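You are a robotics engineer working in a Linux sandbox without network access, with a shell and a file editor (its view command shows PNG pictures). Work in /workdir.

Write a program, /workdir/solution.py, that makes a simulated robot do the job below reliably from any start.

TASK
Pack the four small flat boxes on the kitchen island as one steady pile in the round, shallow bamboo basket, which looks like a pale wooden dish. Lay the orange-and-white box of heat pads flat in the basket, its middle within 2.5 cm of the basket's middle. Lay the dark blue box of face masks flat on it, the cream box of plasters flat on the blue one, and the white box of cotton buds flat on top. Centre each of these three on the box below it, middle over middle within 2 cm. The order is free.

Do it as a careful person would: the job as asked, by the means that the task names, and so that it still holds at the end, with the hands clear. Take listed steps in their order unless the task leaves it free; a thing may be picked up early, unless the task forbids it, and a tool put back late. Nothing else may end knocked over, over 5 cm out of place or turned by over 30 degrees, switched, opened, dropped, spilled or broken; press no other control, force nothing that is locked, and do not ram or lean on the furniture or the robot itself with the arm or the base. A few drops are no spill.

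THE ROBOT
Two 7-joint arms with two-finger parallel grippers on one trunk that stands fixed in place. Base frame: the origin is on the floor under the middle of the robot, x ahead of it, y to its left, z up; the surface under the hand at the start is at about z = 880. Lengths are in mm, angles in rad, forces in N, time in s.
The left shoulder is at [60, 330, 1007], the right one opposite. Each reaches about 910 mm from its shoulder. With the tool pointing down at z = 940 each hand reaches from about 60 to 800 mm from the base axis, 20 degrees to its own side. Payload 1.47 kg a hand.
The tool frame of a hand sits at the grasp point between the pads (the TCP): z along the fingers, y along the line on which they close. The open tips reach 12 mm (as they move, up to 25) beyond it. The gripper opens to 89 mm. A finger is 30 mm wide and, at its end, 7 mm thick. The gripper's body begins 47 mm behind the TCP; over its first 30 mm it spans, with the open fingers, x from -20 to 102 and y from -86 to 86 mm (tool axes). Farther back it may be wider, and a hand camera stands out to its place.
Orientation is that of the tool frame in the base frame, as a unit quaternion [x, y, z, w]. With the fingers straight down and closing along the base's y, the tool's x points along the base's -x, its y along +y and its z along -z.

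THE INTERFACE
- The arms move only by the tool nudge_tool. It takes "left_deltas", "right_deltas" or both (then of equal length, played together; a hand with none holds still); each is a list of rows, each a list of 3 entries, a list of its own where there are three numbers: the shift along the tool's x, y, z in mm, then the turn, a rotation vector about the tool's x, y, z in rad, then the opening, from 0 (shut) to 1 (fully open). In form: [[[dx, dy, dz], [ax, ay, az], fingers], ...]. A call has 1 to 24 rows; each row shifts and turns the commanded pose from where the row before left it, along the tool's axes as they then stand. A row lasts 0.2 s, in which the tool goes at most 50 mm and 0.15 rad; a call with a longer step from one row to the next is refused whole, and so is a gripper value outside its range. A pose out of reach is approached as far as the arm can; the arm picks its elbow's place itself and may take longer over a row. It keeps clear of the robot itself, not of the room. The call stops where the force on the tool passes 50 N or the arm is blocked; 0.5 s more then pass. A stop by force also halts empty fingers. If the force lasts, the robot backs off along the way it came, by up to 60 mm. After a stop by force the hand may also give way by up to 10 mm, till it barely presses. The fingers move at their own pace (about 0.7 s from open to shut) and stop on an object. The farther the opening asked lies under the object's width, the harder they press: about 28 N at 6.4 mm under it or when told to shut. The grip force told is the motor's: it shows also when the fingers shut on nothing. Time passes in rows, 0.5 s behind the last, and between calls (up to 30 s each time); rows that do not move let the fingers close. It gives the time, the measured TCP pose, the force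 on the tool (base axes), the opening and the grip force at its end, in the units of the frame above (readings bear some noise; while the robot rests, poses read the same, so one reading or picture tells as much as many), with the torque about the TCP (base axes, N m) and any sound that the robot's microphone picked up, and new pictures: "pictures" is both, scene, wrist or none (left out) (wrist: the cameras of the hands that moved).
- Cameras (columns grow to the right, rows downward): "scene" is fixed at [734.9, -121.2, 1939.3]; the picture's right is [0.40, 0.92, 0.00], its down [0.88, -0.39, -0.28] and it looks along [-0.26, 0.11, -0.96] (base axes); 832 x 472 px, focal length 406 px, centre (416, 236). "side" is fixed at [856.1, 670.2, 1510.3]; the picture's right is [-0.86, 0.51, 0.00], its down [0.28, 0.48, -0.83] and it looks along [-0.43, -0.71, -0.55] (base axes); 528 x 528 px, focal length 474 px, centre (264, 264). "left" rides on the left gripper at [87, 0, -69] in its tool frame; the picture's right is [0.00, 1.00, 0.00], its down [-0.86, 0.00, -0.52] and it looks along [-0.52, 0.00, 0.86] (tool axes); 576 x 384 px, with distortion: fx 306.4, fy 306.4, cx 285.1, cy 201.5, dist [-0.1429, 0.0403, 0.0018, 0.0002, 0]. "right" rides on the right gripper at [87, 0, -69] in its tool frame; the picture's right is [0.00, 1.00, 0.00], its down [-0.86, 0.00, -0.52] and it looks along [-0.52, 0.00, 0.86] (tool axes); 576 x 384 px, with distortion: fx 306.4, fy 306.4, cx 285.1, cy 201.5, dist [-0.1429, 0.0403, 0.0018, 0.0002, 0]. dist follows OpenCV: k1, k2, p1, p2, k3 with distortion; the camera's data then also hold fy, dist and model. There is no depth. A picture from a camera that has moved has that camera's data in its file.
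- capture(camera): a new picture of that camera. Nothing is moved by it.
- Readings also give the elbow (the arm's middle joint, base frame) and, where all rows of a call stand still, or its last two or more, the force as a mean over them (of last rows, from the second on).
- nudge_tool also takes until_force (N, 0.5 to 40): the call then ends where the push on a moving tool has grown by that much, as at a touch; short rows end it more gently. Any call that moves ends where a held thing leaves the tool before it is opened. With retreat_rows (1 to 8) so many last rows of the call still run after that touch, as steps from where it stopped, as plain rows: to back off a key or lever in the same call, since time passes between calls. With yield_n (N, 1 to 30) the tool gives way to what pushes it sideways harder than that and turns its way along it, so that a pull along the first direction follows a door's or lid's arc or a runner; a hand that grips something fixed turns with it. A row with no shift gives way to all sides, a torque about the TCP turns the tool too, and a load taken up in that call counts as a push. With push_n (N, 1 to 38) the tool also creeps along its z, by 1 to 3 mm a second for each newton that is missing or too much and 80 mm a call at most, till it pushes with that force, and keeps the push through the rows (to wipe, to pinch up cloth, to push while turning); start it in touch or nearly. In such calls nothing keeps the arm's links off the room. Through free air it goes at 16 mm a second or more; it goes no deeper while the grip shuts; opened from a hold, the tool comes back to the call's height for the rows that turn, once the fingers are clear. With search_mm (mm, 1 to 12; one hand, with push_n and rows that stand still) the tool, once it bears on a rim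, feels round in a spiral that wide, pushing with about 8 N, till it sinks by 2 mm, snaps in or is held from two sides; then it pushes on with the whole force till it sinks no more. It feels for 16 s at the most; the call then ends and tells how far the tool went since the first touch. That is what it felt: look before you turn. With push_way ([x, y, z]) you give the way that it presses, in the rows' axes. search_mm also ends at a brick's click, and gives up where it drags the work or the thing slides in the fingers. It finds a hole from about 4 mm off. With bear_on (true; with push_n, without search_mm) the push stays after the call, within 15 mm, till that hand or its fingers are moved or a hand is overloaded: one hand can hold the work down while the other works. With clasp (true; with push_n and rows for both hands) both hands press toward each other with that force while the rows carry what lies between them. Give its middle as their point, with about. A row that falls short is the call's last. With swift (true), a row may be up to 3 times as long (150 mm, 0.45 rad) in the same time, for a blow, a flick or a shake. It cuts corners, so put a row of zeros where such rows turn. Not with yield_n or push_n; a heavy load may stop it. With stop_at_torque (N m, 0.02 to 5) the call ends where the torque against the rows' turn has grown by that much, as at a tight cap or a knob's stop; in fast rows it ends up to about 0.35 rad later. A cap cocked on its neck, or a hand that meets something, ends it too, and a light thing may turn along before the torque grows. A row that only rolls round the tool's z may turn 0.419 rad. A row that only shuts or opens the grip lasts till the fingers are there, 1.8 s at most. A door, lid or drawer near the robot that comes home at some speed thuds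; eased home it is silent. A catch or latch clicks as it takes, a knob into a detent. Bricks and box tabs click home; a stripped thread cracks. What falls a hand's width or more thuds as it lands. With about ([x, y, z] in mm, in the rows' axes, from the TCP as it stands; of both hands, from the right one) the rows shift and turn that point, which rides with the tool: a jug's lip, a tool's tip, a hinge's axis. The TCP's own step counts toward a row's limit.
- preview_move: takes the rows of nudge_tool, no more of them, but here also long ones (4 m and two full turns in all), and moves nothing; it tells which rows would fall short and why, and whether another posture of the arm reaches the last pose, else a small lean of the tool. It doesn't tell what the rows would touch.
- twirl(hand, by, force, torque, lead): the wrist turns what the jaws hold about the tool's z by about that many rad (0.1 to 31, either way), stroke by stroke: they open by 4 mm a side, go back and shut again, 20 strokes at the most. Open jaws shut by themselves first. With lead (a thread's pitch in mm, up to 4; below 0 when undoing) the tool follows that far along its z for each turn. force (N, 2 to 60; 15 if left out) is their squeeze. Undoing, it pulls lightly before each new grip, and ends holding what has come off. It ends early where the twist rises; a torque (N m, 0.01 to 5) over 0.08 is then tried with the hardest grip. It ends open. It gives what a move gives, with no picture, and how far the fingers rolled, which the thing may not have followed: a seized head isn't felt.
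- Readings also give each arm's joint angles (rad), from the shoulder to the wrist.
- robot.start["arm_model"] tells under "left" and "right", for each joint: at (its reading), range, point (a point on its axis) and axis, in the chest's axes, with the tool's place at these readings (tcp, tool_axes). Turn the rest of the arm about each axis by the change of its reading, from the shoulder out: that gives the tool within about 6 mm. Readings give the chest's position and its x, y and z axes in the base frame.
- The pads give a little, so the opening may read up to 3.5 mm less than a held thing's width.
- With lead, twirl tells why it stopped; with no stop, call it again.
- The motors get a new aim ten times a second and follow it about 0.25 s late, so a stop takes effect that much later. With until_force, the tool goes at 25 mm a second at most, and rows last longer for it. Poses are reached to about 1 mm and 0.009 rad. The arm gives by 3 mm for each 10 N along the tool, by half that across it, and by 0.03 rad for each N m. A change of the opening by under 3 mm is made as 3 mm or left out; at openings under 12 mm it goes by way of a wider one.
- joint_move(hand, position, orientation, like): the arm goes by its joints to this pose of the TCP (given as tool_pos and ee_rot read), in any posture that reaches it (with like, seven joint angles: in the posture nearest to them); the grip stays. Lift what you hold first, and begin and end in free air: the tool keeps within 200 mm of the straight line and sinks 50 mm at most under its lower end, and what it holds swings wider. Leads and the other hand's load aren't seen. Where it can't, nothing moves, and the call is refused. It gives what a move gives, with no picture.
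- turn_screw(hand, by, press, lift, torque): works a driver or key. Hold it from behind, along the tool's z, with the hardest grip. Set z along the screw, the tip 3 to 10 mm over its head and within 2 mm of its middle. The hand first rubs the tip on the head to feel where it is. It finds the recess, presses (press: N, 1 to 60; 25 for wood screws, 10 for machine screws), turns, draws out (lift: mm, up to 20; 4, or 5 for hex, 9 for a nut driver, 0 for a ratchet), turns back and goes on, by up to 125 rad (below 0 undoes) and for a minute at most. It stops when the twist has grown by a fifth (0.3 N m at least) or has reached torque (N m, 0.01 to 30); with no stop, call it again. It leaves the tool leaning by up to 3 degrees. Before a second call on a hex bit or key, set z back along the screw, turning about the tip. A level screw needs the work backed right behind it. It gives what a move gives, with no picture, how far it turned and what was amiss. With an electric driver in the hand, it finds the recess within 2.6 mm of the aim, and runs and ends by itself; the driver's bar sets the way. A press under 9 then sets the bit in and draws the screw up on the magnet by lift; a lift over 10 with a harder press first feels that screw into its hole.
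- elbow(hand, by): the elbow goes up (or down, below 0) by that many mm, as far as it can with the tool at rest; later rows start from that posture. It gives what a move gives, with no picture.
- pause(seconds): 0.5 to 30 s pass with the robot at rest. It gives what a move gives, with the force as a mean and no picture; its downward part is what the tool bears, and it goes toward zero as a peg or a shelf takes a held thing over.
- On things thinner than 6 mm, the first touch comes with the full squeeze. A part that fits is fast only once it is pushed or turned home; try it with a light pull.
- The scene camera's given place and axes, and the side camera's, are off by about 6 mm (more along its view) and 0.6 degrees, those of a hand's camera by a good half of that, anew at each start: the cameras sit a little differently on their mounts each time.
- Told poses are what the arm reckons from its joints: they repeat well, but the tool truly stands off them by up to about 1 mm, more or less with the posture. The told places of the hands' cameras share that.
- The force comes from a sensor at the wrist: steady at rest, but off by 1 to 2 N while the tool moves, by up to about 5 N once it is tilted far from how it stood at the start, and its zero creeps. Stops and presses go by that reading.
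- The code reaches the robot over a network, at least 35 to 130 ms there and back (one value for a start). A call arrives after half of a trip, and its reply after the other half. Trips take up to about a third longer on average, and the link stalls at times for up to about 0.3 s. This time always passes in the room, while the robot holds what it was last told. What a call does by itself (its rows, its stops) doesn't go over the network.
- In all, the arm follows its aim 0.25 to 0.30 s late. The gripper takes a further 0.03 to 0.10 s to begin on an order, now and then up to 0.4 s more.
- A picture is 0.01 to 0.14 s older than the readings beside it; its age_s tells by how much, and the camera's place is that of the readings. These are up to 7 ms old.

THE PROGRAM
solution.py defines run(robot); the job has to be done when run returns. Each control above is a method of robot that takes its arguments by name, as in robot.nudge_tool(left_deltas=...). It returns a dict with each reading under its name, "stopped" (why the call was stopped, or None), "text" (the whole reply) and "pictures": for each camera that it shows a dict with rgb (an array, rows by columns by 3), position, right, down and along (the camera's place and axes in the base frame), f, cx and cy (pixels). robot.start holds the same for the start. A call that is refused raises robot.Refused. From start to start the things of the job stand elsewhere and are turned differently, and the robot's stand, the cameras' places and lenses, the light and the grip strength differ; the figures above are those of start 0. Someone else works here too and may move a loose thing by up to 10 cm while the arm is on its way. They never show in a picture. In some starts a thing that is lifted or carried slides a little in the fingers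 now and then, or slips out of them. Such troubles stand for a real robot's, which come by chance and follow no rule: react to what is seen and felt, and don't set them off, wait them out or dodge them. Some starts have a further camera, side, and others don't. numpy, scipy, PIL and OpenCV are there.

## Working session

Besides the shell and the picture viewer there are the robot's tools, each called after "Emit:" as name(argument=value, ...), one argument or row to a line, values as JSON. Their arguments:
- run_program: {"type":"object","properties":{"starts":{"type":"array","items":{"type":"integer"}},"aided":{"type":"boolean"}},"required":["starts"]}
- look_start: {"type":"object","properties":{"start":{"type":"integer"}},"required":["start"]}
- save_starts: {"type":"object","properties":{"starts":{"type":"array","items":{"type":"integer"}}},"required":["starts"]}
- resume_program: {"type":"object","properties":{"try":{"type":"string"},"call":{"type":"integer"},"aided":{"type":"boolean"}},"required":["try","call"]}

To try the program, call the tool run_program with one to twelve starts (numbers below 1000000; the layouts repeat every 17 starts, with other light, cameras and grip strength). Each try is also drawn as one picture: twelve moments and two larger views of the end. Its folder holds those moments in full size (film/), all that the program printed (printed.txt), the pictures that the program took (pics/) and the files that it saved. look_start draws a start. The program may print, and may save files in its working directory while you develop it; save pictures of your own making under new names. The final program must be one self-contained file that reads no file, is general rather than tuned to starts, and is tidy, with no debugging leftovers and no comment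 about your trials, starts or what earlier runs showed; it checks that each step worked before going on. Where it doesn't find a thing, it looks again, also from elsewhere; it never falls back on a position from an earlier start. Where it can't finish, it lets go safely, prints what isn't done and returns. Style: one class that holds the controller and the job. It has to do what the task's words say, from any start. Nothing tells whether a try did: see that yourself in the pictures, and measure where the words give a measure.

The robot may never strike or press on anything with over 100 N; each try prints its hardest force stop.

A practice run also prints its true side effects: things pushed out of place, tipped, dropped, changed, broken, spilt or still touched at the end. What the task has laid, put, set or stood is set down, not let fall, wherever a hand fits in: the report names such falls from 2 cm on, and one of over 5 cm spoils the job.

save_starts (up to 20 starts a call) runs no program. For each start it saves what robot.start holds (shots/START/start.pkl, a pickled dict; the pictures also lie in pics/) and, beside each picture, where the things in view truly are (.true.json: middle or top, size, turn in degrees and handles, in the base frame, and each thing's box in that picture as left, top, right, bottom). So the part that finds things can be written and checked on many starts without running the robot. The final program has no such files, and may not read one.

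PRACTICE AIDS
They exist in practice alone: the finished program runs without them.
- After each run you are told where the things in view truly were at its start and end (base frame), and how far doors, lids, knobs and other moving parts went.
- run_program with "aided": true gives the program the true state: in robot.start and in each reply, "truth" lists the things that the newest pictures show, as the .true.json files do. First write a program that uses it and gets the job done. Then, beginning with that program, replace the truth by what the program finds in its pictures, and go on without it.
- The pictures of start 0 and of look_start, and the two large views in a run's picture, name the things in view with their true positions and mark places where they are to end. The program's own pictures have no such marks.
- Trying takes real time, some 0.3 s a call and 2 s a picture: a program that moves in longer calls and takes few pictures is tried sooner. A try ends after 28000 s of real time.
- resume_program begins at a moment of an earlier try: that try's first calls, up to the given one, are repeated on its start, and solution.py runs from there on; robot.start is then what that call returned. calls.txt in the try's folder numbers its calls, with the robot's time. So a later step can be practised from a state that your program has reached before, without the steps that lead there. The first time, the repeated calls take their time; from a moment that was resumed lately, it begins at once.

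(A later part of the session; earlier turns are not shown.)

```bash
cd /workdir; mkdir -p viz; python3 -c "
import cv2,numpy as np
for k in range(0,17,4):
    ims=[cv2.imread(f'shots/{s}/pics/000_scene.png') for s in range(k,min(k+4,17))]
    ims=[cv2.resize(i,(832,472)) for i in ims]
    while len(ims)<4: ims.append(np.zeros_like(ims[0]))
    cv2.imwrite(f'viz/scene_{k}.png',np.vstack([np.hstack(ims[:2]),np.hstack(ims[2:])]))
"
```

```text
(no output)
```

View /workdir/viz/scene_0.png

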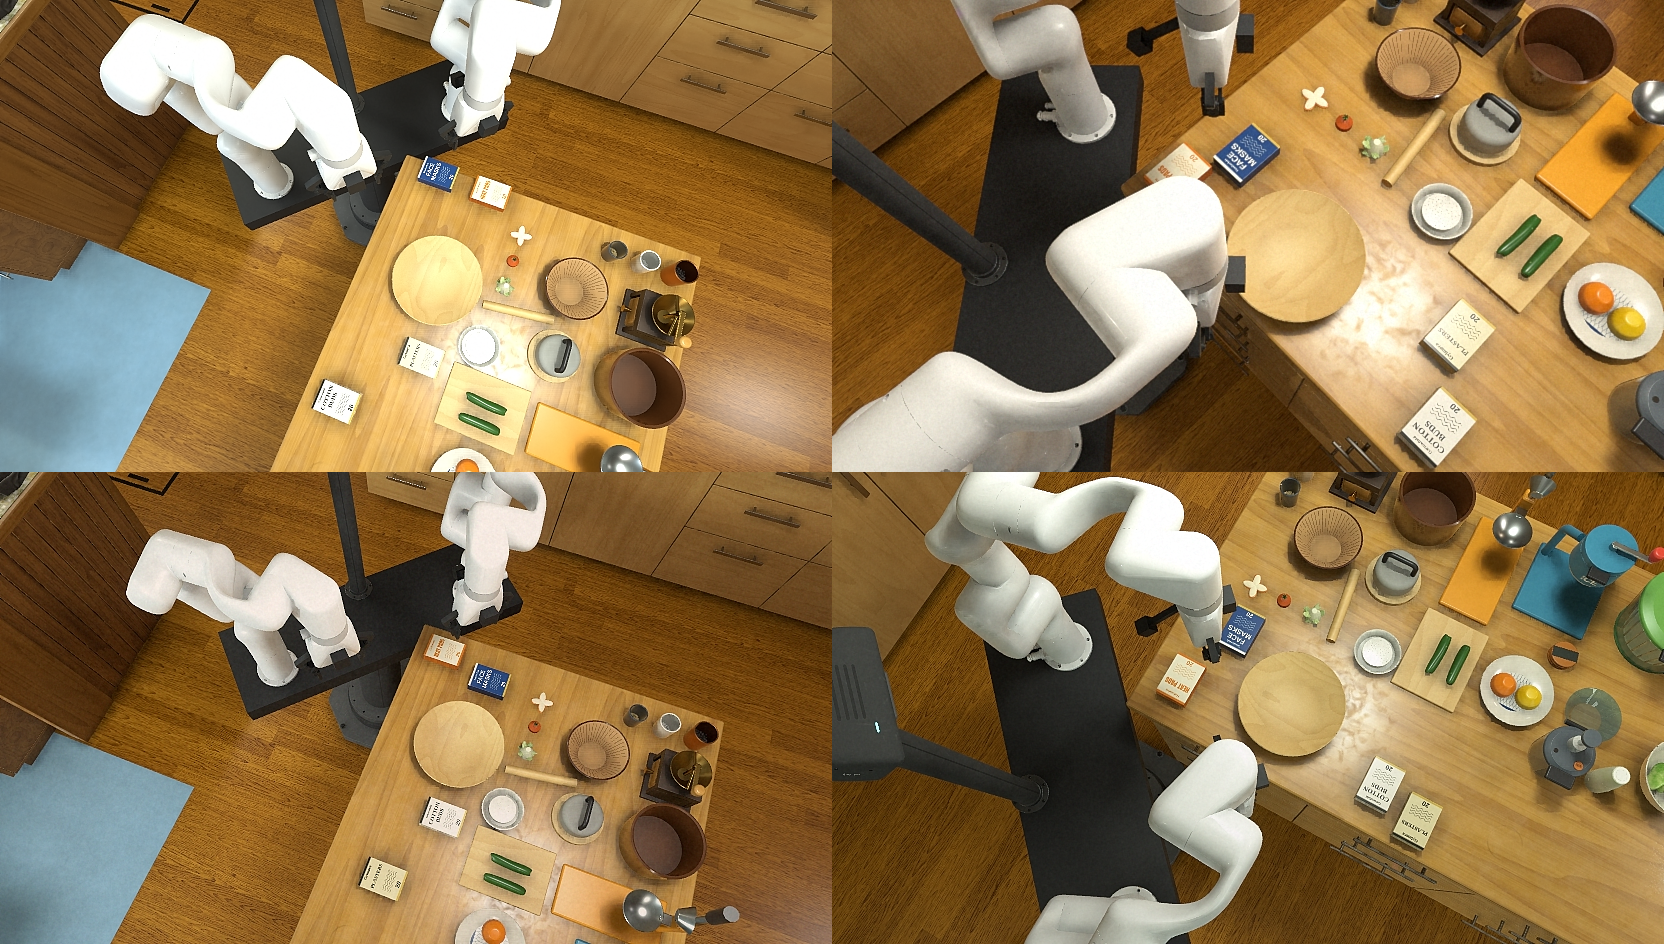

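View /workdir/viz/scene_4.png

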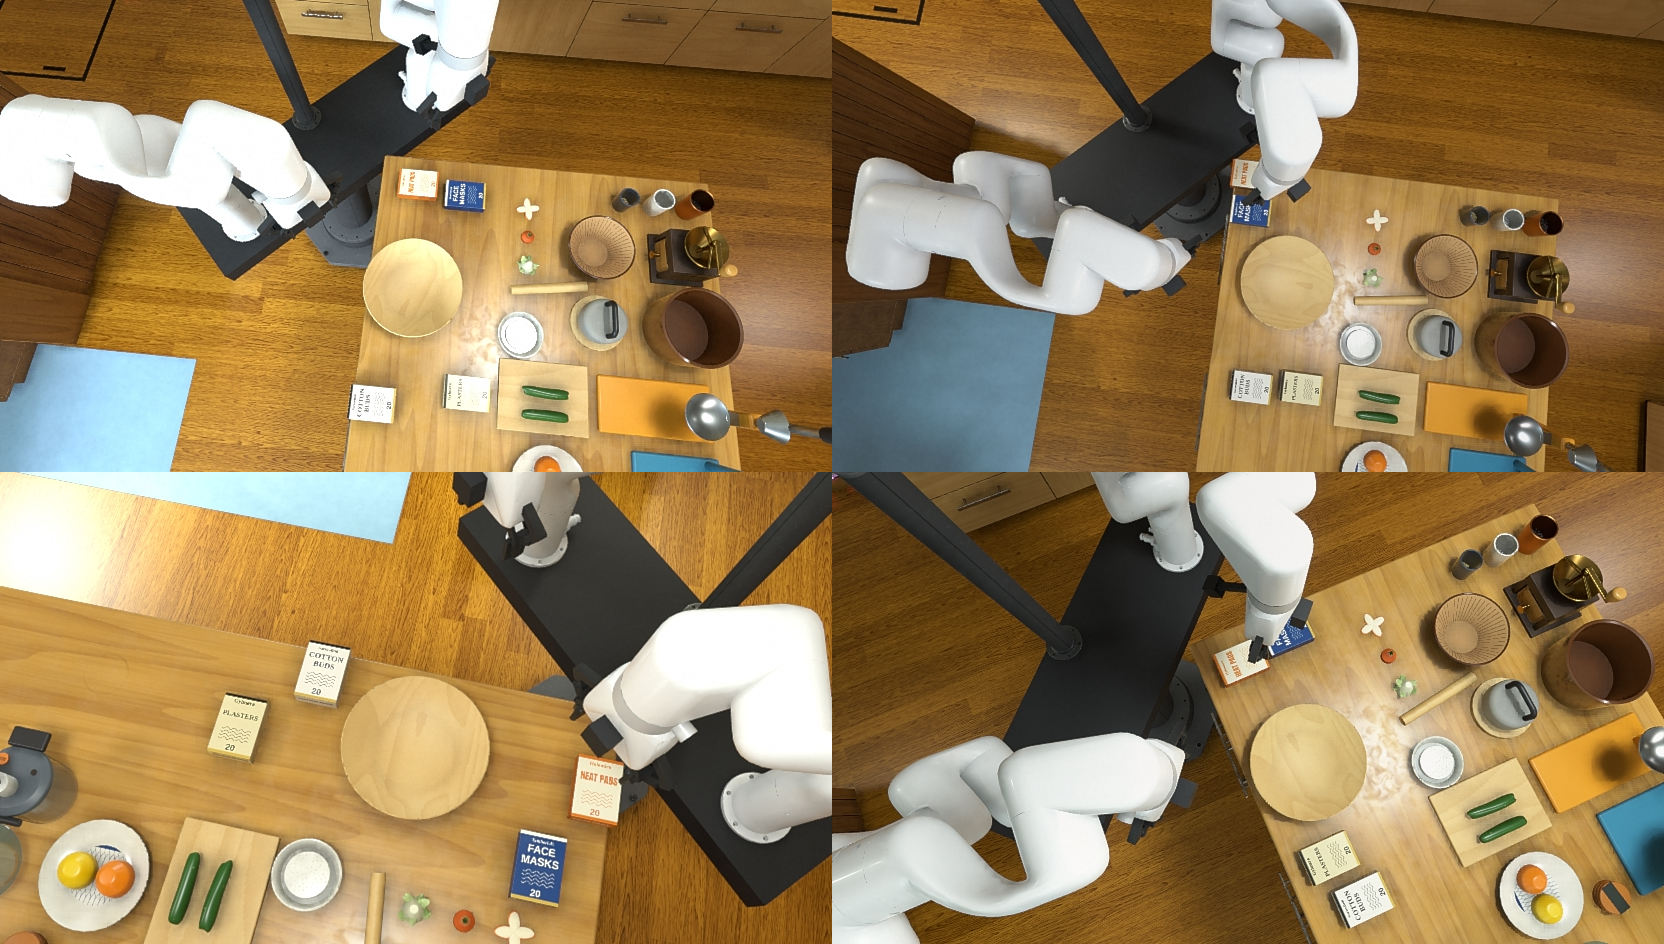

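View /workdir/viz/scene_8.png

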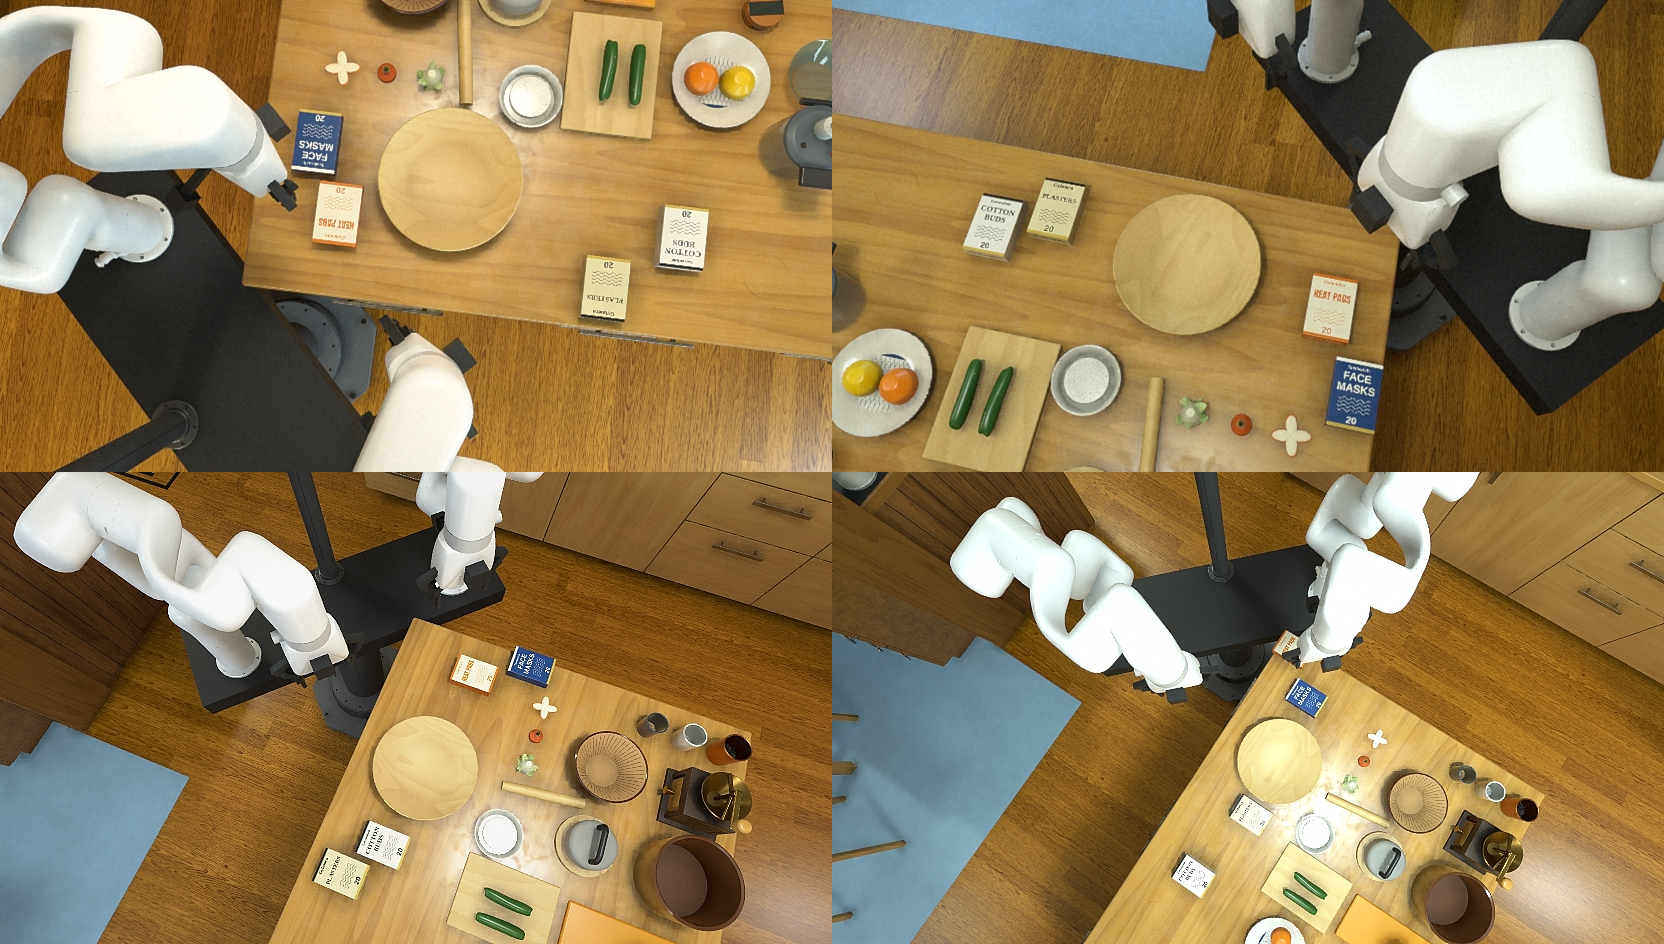

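View /workdir/viz/scene_12.png

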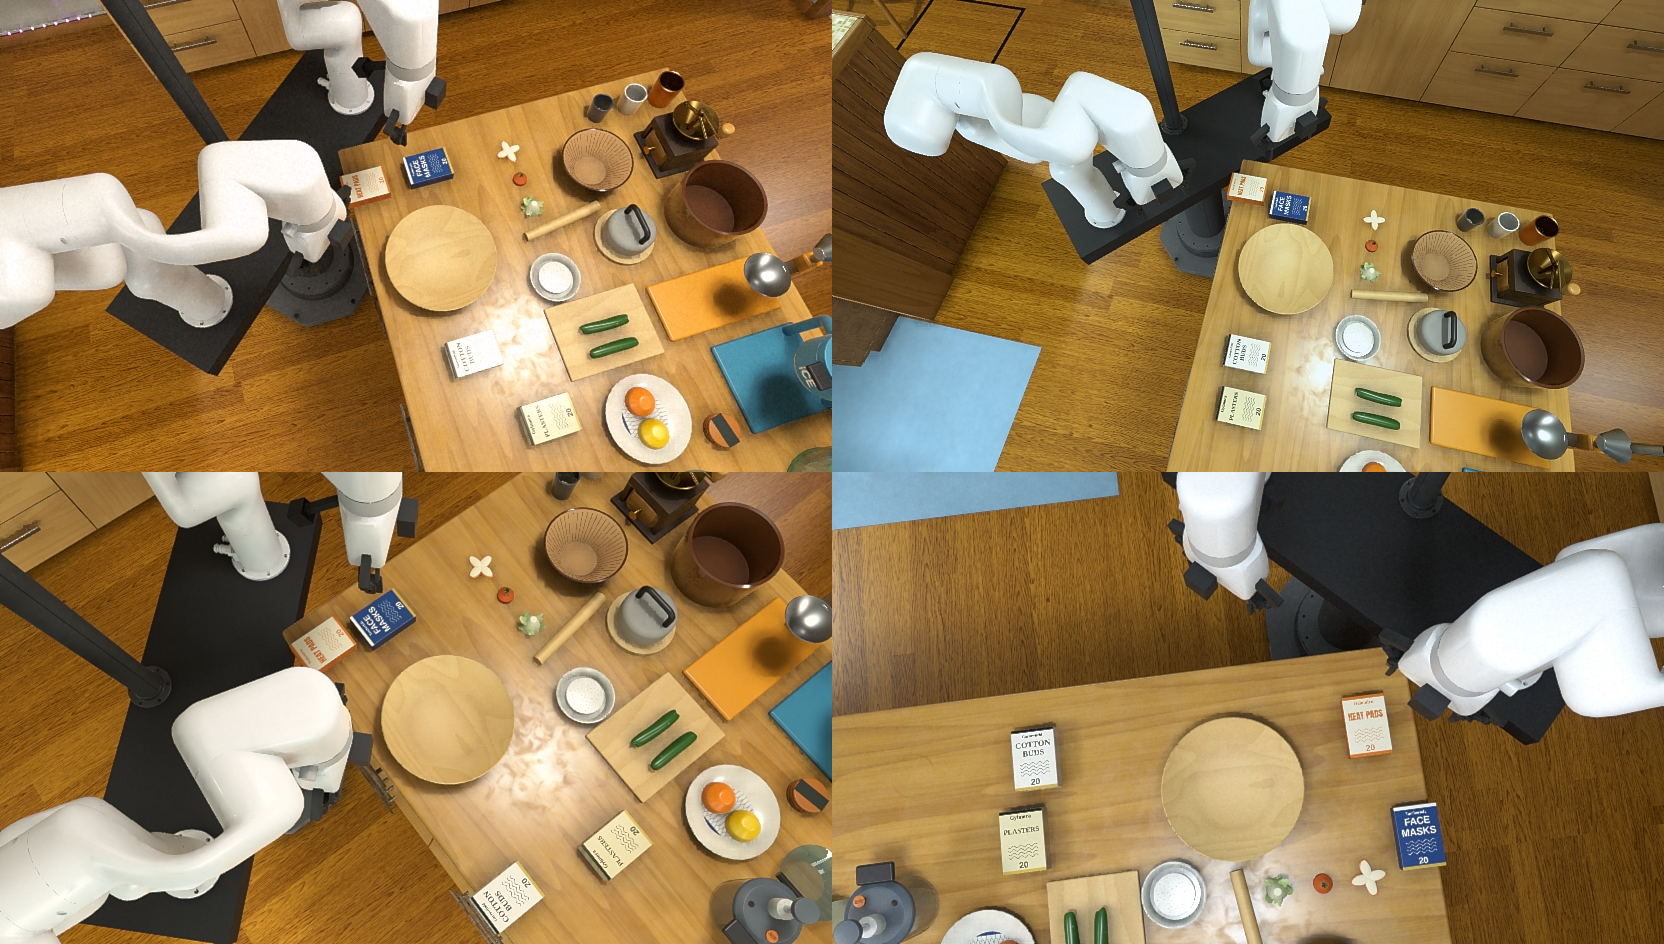

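Emit:
save_starts(
  starts=[17,18,19,20,21,22,23,24,25,26,27,28,29,30,31,32,33,34,35,36],
)

```text
shots/17: start.pkl, pics/000_scene.true.json, pics/000_right.true.json, pics/000_left.true.json, pics/000_side.true.json
shots/18: start.pkl, pics/000_scene.true.json, pics/000_right.true.json, pics/000_left.true.json, pics/000_side.true.json
shots/19: start.pkl, pics/000_scene.true.json, pics/000_right.true.json, pics/000_left.true.json, pics/000_side.true.json
shots/20: start.pkl, pics/000_scene.true.json, pics/000_right.true.json, pics/000_left.true.json, pics/000_side.true.json
shots/21: start.pkl, pics/000_scene.true.json, pics/000_right.true.json, pics/000_left.true.json, pics/000_side.true.json
shots/22: start.pkl, pics/000_scene.true.json, pics/000_right.true.json, pics/000_left.true.json, pics/000_side.true.json
shots/23: start.pkl, pics/000_scene.true.json, pics/000_right.true.json, pics/000_left.true.json, pics/000_side.true.json
shots/24: start.pkl, pics/000_scene.true.json, pics/000_right.true.json, pics/000_left.true.json, pics/000_side.true.json
shots/25: start.pkl, pics/000_scene.true.json, pics/000_right.true.json, pics/000_left.true.json, pics/000_side.true.json
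shots/26: start.pkl, pics/000_scene.true.json, pics/000_right.true.json, pics/000_left.true.json, pics/000_side.true.json
shots/27: start.pkl, pics/000_scene.true.json, pics/000_right.true.json, pics/000_left.true.json, pics/000_side.true.json
shots/28: start.pkl, pics/000_scene.true.json, pics/000_right.true.json, pics/000_left.true.json, pics/000_side.true.json
shots/29: start.pkl, pics/000_scene.true.json, pics/000_right.true.json, pics/000_left.true.json, pics/000_side.true.json
shots/30: start.pkl, pics/000_scene.true.json, pics/000_right.true.json, pics/000_left.true.json, pics/000_side.true.json
shots/31: start.pkl, pics/000_scene.true.json, pics/000_right.true.json, pics/000_left.true.json, pics/000_side.true.json
shots/32: start.pkl, pics/000_scene.true.json, pics/000_right.true.json, pics/000_left.true.json, pics/000_side.true.json
shots/33: start.pkl, pics/000_scene.true.json, pics/000_right.true.json, pics/000_left.true.json, pics/000_side.true.json
shots/34: start.pkl, pics/000_scene.true.json, pics/000_right.true.json, pics/000_left.true.json, pics/000_side.true.json
shots/35: start.pkl, pics/000_scene.true.json, pics/000_right.true.json, pics/000_left.true.json, pics/000_side.true.json
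shots/36: start.pkl, pics/000_scene.true.json, pics/000_right.true.json, pics/000_left.true.json, pics/000_side.true.json
```

```bash
cd /workdir; python3 -c "
import cv2,numpy as np
ims=[cv2.imread(f'shots/{s}/pics/000_left.png') for s in range(9)]
print([i.shape for i in ims])
ims=[cv2.resize(i,(576,384)) for i in ims]
cv2.imwrite('viz/left.png',np.vstack([np.hstack(ims[i:i+3]) for i in (0,3,6)]))
"
```

```text
[(384, 576, 3), (384, 576, 3), (384, 576, 3), (384, 576, 3), (384, 576, 3), (384, 576, 3), (384, 576, 3), (384, 576, 3), (384, 576, 3)]
```

View /workdir/viz/left.png

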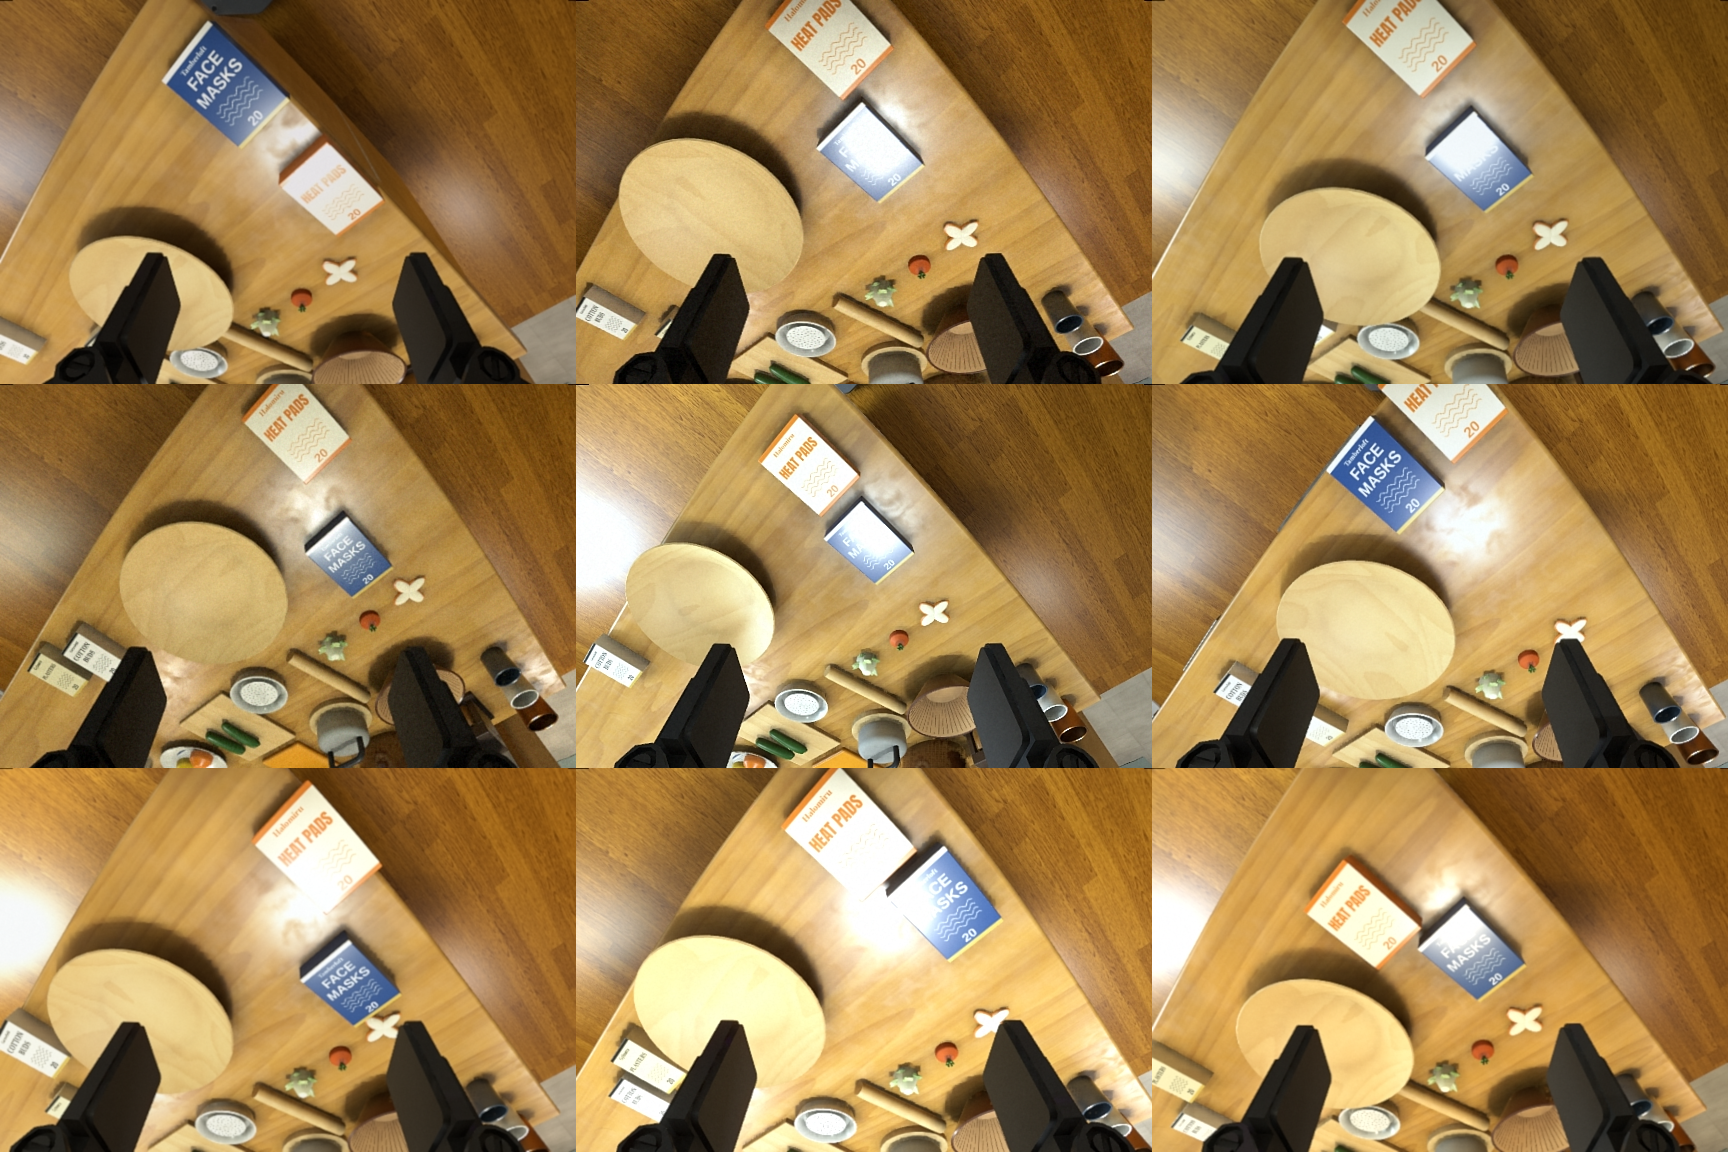

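```bash
cd /workdir; cat > common.py <<'E'
import json,glob,pickle,os
import numpy as np
def load(s):
    d=pickle.load(open(f'/workdir/shots/{s}/start.pkl','rb'))
    th={}
    for f in glob.glob(f'/workdir/shots/{s}/pics/*.true.json'):
        for t in json.load(open(f))['things']: th.setdefault(t['name'],t)
    return d,th
NAMES=['heat pads box','face masks box','plasters box','cotton buds box']
def starts(): return sorted(map(int,os.listdir('/workdir/shots')))
E
python3 - <<'E'
from common import *
for s in starts():
    d,th=load(s)
    if s>=17:
        d0,t0=load(s%17)
        same=all(th[n]['centre']==t0[n]['centre'] for n in NAMES+['bamboo basket'])
        print(s,'same' if same else 'DIFF',list(d['pictures']),d['pictures']['left']['f'],d['pictures']['scene']['f'],[th[n]['yaw'] for n in NAMES]); continue
    out=[]
    B=np.array(th['bamboo basket']['centre'][:2])
    for i,n in enumerate(NAMES):
        c=np.array(th[n]['centre'][:2]); u=np.array([-.7071,.7071]); v=np.array([.7071,.7071])
        sh=np.array([60,330 if i<2 else -330])
        # tilt needed
        for tilt in range(0,70,1):
            t=np.radians(tilt); z=np.r_[v*np.sin(t),-np.cos(t)]
            D=np.r_[c,898]-247*z-np.r_[sh,1007]; a=D@z; r=np.linalg.norm(D-a*z)
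            if np.hypot(a,r-76)<635: break
        o=np.array(th[NAMES[i^1]]['centre'][:2])-c
        out.append(f"t{tilt:2d} nb({o@u:4.0f},{o@v:4.0f}) bk({(B-c)@u:4.0f},{(B-c)@v:4.0f})")
    print(s,' | '.join(out))
E
```

```text
0 t 0 nb(   3,-154) bk(-282, -54) | t 0 nb(  -3, 154) bk(-285, 100) | t 6 nb(-165,-153) bk( 192, -31) | t 0 nb( 165, 153) bk( 358, 122)
1 t 0 nb( -57, 114) bk(-255,  35) | t 0 nb(  57,-114) bk(-197, -78) | t 4 nb( -67,-132) bk( 272, -94) | t 0 nb(  67, 132) bk( 339,  38)
2 t 0 nb( -43, 142) bk(-247, 124) | t 0 nb(  43,-142) bk(-204, -18) | t 6 nb( 185,  84) bk( 371,  59) | t 0 nb(-185, -84) bk( 186, -25)
3 t 0 nb( -62, 162) bk(-238,  62) | t 0 nb(  62,-162) bk(-177,-100) | t 0 nb(  99,  33) bk( 342,  95) | t 0 nb( -99, -33) bk( 243,  62)
4 t 0 nb( -20, 122) bk(-267,  12) | t 0 nb(  20,-122) bk(-247,-110) | t16 nb( -41,-205) bk( 220,-141) | t 0 nb(  41, 205) bk( 261,  64)
5 t 0 nb( -93,  12) bk(-260, 123) | t 0 nb(  93, -12) bk(-168, 111) | t14 nb( -13,-122) bk( 251, -66) | t 0 nb(  13, 122) bk( 264,  56)
6 t 0 nb( -71, 136) bk(-288,  -4) | t 0 nb(  71,-136) bk(-217,-139) | t 2 nb( 107,-119) bk( 281, -23) | t 0 nb(-107, 119) bk( 175,  97)
7 t 0 nb(  20, 113) bk(-244,  39) | t 0 nb( -20,-113) bk(-264, -74) | t 0 nb( -95,  27) bk( 185,  40) | t 0 nb(  95, -27) bk( 280,  13)
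8 t 0 nb(  49, 112) bk(-174,  75) | t 0 nb( -49,-112) bk(-223, -37) | t 0 nb(-115,  96) bk( 267, 142) | t11 nb( 115, -96) bk( 381,  46)
9 t 0 nb(  56, 124) bk(-231, -22) | t 0 nb( -56,-124) bk(-287,-146) | t 0 nb( -92,  48) bk( 234,  52) | t10 nb(  92, -48) bk( 326,   4)
10 t 0 nb(  70, 122) bk(-255, -28) | t 0 nb( -70,-122) bk(-325,-150) | t 0 nb(  83,  59) bk( 267,  83) | t 0 nb( -83, -59) bk( 184,  24)
11 t 0 nb(-101, 107) bk(-293, 136) | t 0 nb( 101,-107) bk(-192,  30) | t 0 nb(-214, -43) bk( 164, -13) | t19 nb( 214,  43) bk( 378,  30)
12 t 0 nb(   6, 148) bk(-212, 109) | t 0 nb(  -6,-148) bk(-218, -40) | t28 nb( 153, -98) bk( 357,-103) | t 0 nb(-153,  98) bk( 204,  -5)
13 t 0 nb( -32, 121) bk(-206, 136) | t 0 nb(  32,-121) bk(-174,  16) | t 0 nb( 112, -10) bk( 327,  42) | t 0 nb(-112,  10) bk( 216,  52)
14 t 0 nb( -21, 119) bk(-246,  95) | t 0 nb(  21,-119) bk(-225, -24) | t19 nb(  45,-197) bk( 337, -94) | t 0 nb( -45, 197) bk( 293, 103)
15 t 0 nb(  56, 189) bk(-232,  75) | t 0 nb( -56,-189) bk(-288,-114) | t37 nb(  29,-131) bk( 347, -40) | t 1 nb( -29, 131) bk( 318,  91)
16 t 0 nb(  91, 226) bk(-205,  69) | t 0 nb( -91,-226) bk(-296,-157) | t 0 nb(-116, -52) bk( 173, -81) | t 0 nb( 116,  52) bk( 288, -28)
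17 same ['scene', 'right', 'left', 'side'] 306.4 398.6 [135.0, 135.0, 135.0, 135.0]
18 same ['scene', 'right', 'left', 'side'] 306.4 423.1 [135.0, 135.0, 135.0, 135.0]
19 same ['scene', 'right', 'left', 'side'] 306.4 645.9 [135.0, 135.0, 135.0, 135.0]
20 same ['scene', 'right', 'left', 'side'] 306.4 484.9 [135.0, 135.0, 135.0, 135.0]
21 same ['scene', 'right', 'left', 'side'] 306.4 648.4 [135.0, 135.0, 135.0, 135.0]
22 same ['scene', 'right', 'left', 'side'] 306.4 423.5 [135.0, 135.0, 135.0, 135.0]
23 same ['scene', 'right', 'left', 'side'] 306.4 564.7 [135.0, 135.0, 135.0, 135.0]
24 same ['scene', 'right', 'left', 'side'] 306.4 608.9 [135.0, 135.0, 135.0, 135.0]
25 same ['scene', 'right', 'left', 'side'] 306.4 413.1 [135.0, 135.0, 135.0, 135.0]
26 same ['scene', 'right', 'left', 'side'] 306.4 493.3 [135.0, 135.0, 135.0, 135.0]
27 same ['scene', 'right', 'left', 'side'] 306.4 478.3 [135.0, 135.0, 135.0, 135.0]
28 same ['scene', 'right', 'left', 'side'] 306.4 389.2 [135.0, 135.0, 135.0, 135.0]
29 same ['scene', 'right', 'left', 'side'] 306.4 395.2 [135.0, 135.0, 135.0, 135.0]
30 same ['scene', 'right', 'left', 'side'] 306.4 507.4 [135.0, 135.0, 135.0, 135.0]
31 same ['scene', 'right', 'left', 'side'] 306.4 509.1 [135.0, 135.0, 135.0, 135.0]
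32 same ['scene', 'right', 'left', 'side'] 306.4 424.0 [135.0, 135.0, 135.0, 135.0]
33 same ['scene', 'right', 'left', 'side'] 306.4 412.7 [135.0, 135.0, 135.0, 135.0]
34 same ['scene', 'right', 'left', 'side'] 306.4 407.9 [135.0, 135.0, 135.0, 135.0]
35 same ['scene', 'right', 'left', 'side'] 306.4 648.4 [135.0, 135.0, 135.0, 135.0]
36 same ['scene', 'right', 'left', 'side'] 306.4 358.9 [135.0, 135.0, 135.0, 135.0]
```

```bash
cd /workdir; cat > solution.py <<'E'
import numpy as np, pickle
from scipy.spatial.transform import Rotation as Rot
DOWN=np.diag([1.,-1,-1])
NAMES=['heat pads box','face masks box','plasters box','cotton buds box']
SH={'left':np.array([60,330,1007.]),'right':np.array([60,-330,1007.])}
def wrap(a): return (a+np.pi)%(2*np.pi)-np.pi
def frame(yaw,tilt=0,roll=0): return Rot.from_euler('ZYX',[yaw,-tilt,roll]).as_matrix()@DOWN
class P:
    def __init__(s,r):
        s.r=r; s.st=r.start; s.truth={}; s.log=[]; s.note(r.start,'start'); s.grip={'left':1.,'right':1.}
    def note(s,rep,tag):
        if 'left_tool_pos' in rep: s.st=rep
        tr=rep.get('truth')
        if tr:
            if isinstance(tr,dict): tr=tr.get('things',tr)
            for t in tr: s.truth[t['name']]=t
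        s.log.append((tag,{k:v for k,v in rep.items()}))
        return rep
    def pose(s,h): return np.array(s.st[h+'_tool_pos']),Rot.from_quat(s.st[h+'_ee_rot']).as_matrix()
    def ang(s,h,p,R):
        y,t,r=Rot.from_matrix(R@DOWN).as_euler('ZYX'); az=np.arctan2(*(p-SH[h])[1::-1])
        return np.array([az+wrap(y-az),t,r])
    def rows(s,h,p,R,g,mm=40,rad=.12,n=None):
        p0,R0=s.pose(h); a0=s.ang(h,p0,R0); a1=s.ang(h,p,R)
        n=n or max(1,int(np.ceil(max(np.linalg.norm(p-p0)/mm,np.linalg.norm(a1-a0)/rad))))
        out=[];pp,RR=p0,R0
        for k in range(1,n+1):
            q=p0+(p-p0)*k/n; Q=Rot.from_euler('ZYX',a0+(a1-a0)*k/n).as_matrix()@DOWN
            out.append([list(RR.T@(q-pp)),list(Rot.from_matrix(RR.T@Q).as_rotvec()),g]); pp,RR=q,Q
        return out
    def go(s,h,p,R,g=None,mm=40,tag='',pic='none',**kw):
        if g is not None: s.grip[h]=g
        rows=s.rows(h,np.array(p,float),R,s.grip[h],mm)
        for i in range(0,len(rows),24):
            rep=s.note(s.r.nudge_tool(**{h+'_deltas':rows[i:i+24]},pictures=pic if i+24>=len(rows) else 'none',**kw),tag)
            if rep['stopped']: break
        q,Q=s.pose(h)
        print(tag,h,'t',rep['time_s'],'stop',rep['stopped'],'err',np.round(q-p,1),round(Rot.from_matrix(Q@R.T).magnitude(),4),'w',rep[h+'_width'],'gf',rep[h+'_grasp_force'],'F',rep[h+'_force'],'q',rep[h+'_joint angles'])
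        return rep
    def show(s,n): t=s.truth[n]; print('    ',n,t['centre'],t['yaw'],t.get('tilt'))
    def tilt(s,h,c,yaw):
        for tilt in np.radians(range(0,60,2)):
            z=frame(yaw,tilt)[:,2]; D=c-247*z-SH[h]; a=D@z; r=np.linalg.norm(D-a*z)
            if np.hypot(a,r-76)<630: break
        return tilt
    def run(s):
        park={'left':([300,450,1150],frame(np.pi/4)),'right':([300,-480,1150],frame(np.pi/4))}
        for h in park: s.go(h,*park[h],tag='park')
        rep=s.note(s.r.capture(camera='scene'),'scene'); print(list(rep), rep['text'][:600])
        for i,n in enumerate(NAMES):
            h='left' if i<2 else 'right'
            c=np.array(s.truth[n]['centre']); yaw=np.pi/4; t=s.tilt(h,c+[0,0,6],yaw); R=frame(yaw,t); z=R[:,2]
            print(n,'tilt',np.degrees(t))
            pv=s.r.preview_move(**{h+'_deltas':s.rows(h,c+[0,0,6],R,1,n=3)}); print(pv.keys(),pv['text'] if i in(0,2) else '')
            if i==2:
                pv=s.r.preview_move(**{h+'_deltas':s.rows(h,c+[100,0,6],frame(yaw),1,n=3)}); print({k:v for k,v in pv.items()})
            Rv=frame(yaw,max(t,np.radians(31)))
            s.go(h,c-Rv[:,2]*140+Rv[:,0]*0,Rv,1.,tag='view',pic='wrist'); s.show(n)
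            c=np.array(s.truth[n]['centre'])
            s.go(h,c-z*100,R,1.,tag='hover',pic='wrist'); s.show(n)
            c=np.array(s.truth[n]['centre'])
            s.go(h,c-z*45,R,1.,tag='low',pic='wrist'); s.show(n)
            c=np.array(s.truth[n]['centre']); g=c+[0,0,4 if t<.1 else 9]
            s.go(h,g,R,tag='down',mm=10,until_force=8,pic='wrist')
            for w in (72,69,67):
                s.go(h,g,R,w/88.7,tag='close%d'%w)
            s.go(h,g+[0,0,60],R,tag='lift',pic='both'); s.show(n)
            b=np.array(s.truth['bamboo basket' if i==0 else NAMES[i-1]]['centre'])
            zt=885+14+28*i+(g[2]-c[2])
            top=max(zt+30,985)
            s.go(h,[g[0],g[1],top],R,tag='up')
            s.go(h,np.r_[b[:2],top+30]-[50,50,0],R,tag='peek',pic='both'); s.show(n)
            b=np.array(s.truth['bamboo basket' if i==0 else NAMES[i-1]]['centre'])
            s.go(h,np.r_[b[:2],zt+20],R,tag='over',pic='wrist'); s.show(n)
            s.go(h,np.r_[b[:2],zt-6],R,tag='set',mm=3,until_force=3,pic='wrist'); s.show(n)
            p,_=s.pose(h)
            s.go(h,p,R,1.,tag='open')
            s.go(h,p-z*110,R,tag='back',pic='both'); s.show(n)
            s.go(h,*park[h],tag='park') if i%2 else None
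        s.note(s.r.capture(camera='scene'),'scene')
        pickle.dump(s.log,open('log.pkl','wb'))
def run(robot): P(robot).run()
E
```

```text
(no output)
```

Emit:
run_program(
  starts=[15],
  aided=true,
)

```text
start 15: the program ran to its end; ended at 107 s after 68 calls; force stops 0; side effects: none; picture: runs/003_start15/film.png
truly, at the start (base frame, mm): heat pads box middle [370.0, 175.0, 894.0], turned 135.0 degrees; fruit basket top [587.0, 64.0, 885.0], turned 135.0 degrees; face masks box middle [464.0, 348.0, 894.0], turned 135.0 degrees; plasters box middle [861.0, -153.0, 894.0], turned 135.0 degrees; cotton buds box middle [748.0, -225.0, 894.0], turned 135.0 degrees; bamboo basket middle [587.0, 64.0, 904.0], turned 135.0 degrees; mandarin peel middle [565.0, 325.0, 884.0], turned 135.0 degrees; carrot top middle [619.0, 272.0, 894.0], turned 175.0 degrees; cabbage core middle [671.0, 220.0, 896.0], turned -145.0 degrees; utensil top drawer middle [481.0, 71.0, 748.0], slid to 0.0 (shut 0.0, open 276.0)
truly, at the end (base frame, mm): heat pads box middle [587.0, 63.0, 899.0], turned 135.0 degrees; fruit basket top [587.0, 64.0, 885.0], turned 135.0 degrees; face masks box middle [587.0, 62.0, 927.0], turned 135.0 degrees; plasters box middle [591.0, 67.0, 955.0], turned 135.0 degrees; cotton buds box middle [586.0, 65.0, 983.0], turned 135.0 degrees; mandarin peel middle [565.0, 325.0, 884.0], turned 135.0 degrees; carrot top middle [619.0, 272.0, 894.0], turned 175.0 degrees
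truly, parts that move: utensil top drawer slides from 0 (shut) to 276 (open) mm: 0 at the start, 0 to 0 on the way, 0 at the end; utensil second drawer slides from 0 (shut) to 276 (open) mm: 0 at the start, 0 to 0 on the way, 0 at the end; vacuum keeper lid turns from 0 (shut) to 100 (open) degrees: -0 at the start, -0 to -0 on the way, -0 at the end; release valve button slides from 0 (shut) to 3 (open) mm: -0 at the start, -0 to -0 on the way, -0 at the end; vacuum pump slides from 0 (shut) to 34 (open) mm: -0 at the start, -0 to -0 on the way, -0 at the end
stop None err [-2.4 -2.1  0.3] 0.0147 w 88.8 gf 0.0 F [-0.4, 0.3, 0.9] q [0.267, 1.03, -0.572, 0.456, 0.524, 1.684, -0.75]
     cotton buds box [748.0, -225.0, 894.0] 135.0 0
low right t 87.8 stop None err [-0.3  0.7 -0.2] 0.0051 w 88.8 gf 0.2 F [-0.2, -0.2, -0.1] q [0.379, 0.97, -0.593, 0.759, 0.504, 1.485, -0.81]
     cotton buds box [748.0, -225.0, 894.0] 135.0 0
down right t 90.2 stop None err [0.3 0.3 0.6] 0.0076 w 88.8 gf 0.0 F [-0.1, 0.2, 0.3] q [0.415, 0.963, -0.585, 0.904, 0.51, 1.358, -0.838]
close72 right t 91.5 stop None err [0.3 1.  1.8] 0.0051 w 72.0 gf 0.5 F [-0.2, 0.3, 2.6] q [0.41, 0.974, -0.585, 0.878, 0.504, 1.375, -0.822]
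close69 right t 92.7 stop None err [ 0.8 -0.4  2.8] 0.0015 w 69.1 gf 10.9 F [-0.2, -0.3, 6.4] q [0.407, 0.972, -0.583, 0.876, 0.506, 1.377, -0.826]
close67 right t 94.0 stop None err [ 0.7 -0.4  2.8] 0.0042 w 69.1 gf 9.1 F [0.3, 0.1, 8.5] q [0.408, 0.967, -0.583, 0.887, 0.506, 1.368, -0.829]
lift right t 95.0 stop None err [-2.1  0.  -8. ] 0.01 w 69.1 gf 7.8 F [-0.1, -0.3, -0.7] q [0.351, 0.969, -0.562, 0.717, 0.487, 1.518, -0.798]
     cotton buds box [745.0, -225.0, 943.0] 135.0 1
up right t 95.8 stop None err [ -1.9  -0.2 -41.9] 0.007 w 69.1 gf 9.2 F [-0.4, -0.3, -0.5] q [0.248, 1.077, -0.515, 0.407, 0.48, 1.682, -0.737]
peek right t 98.3 stop None err [ 0.8 -0.8 -0.4] 0.0057 w 69.1 gf 8.4 F [0.1, -0.6, -0.8] q [1.211, 0.478, -0.819, 1.333, 0.353, 1.44, -0.37]
     cotton buds box [538.0, 13.0, 1021.0] 135.0 1
over right t 99.5 stop None err [-0.5  1.   1.7] 0.0037 w 69.1 gf 9.0 F [-0.3, -0.7, 2.3] q [0.983, 0.787, -0.7, 0.922, 0.489, 1.536, -0.346]
     cotton buds box [586.0, 65.0, 983.0] 135.0 0
set right t 100.6 stop stopped in row 2 (right hand): the force on the tool changed by as much as was asked; the commanded pose now lies on the row's line, as far along as the tool got err [-0.6  1.1 27.7] 0.0056 w 69.1 gf 9.2 F [-0.7, -0.5, 1.5] q [0.984, 0.782, -0.698, 0.929, 0.487, 1.531, -0.346]
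     cotton buds box [586.0, 65.0, 983.0] 135.0 0
open right t 101.9 stop None err [-0.2  0.  -0.8] 0.009 w 88.8 gf 0.0 F [-0.4, 0.2, 0.2] q [0.986, 0.782, -0.7, 0.934, 0.487, 1.527, -0.337]
back right t 103.1 stop None err [  1.2   0.4 -49.4] 0.0084 w 88.8 gf 0.0 F [-0.4, 0.2, 0.1] q [0.761, 0.946, -0.62, 0.368, 0.52, 1.848, -0.243]
     cotton buds box [586.0, 65.0, 983.0] 135.0 0
park right t 107.1 stop None err [ 0.5 -0.7 -0.6] 0.0094 w 88.8 gf 0.2 F [-0.3, 0.5, 0.2] q [0.895, -1.028, -0.642, 1.984, -0.592, 2.004, -0.539]
```

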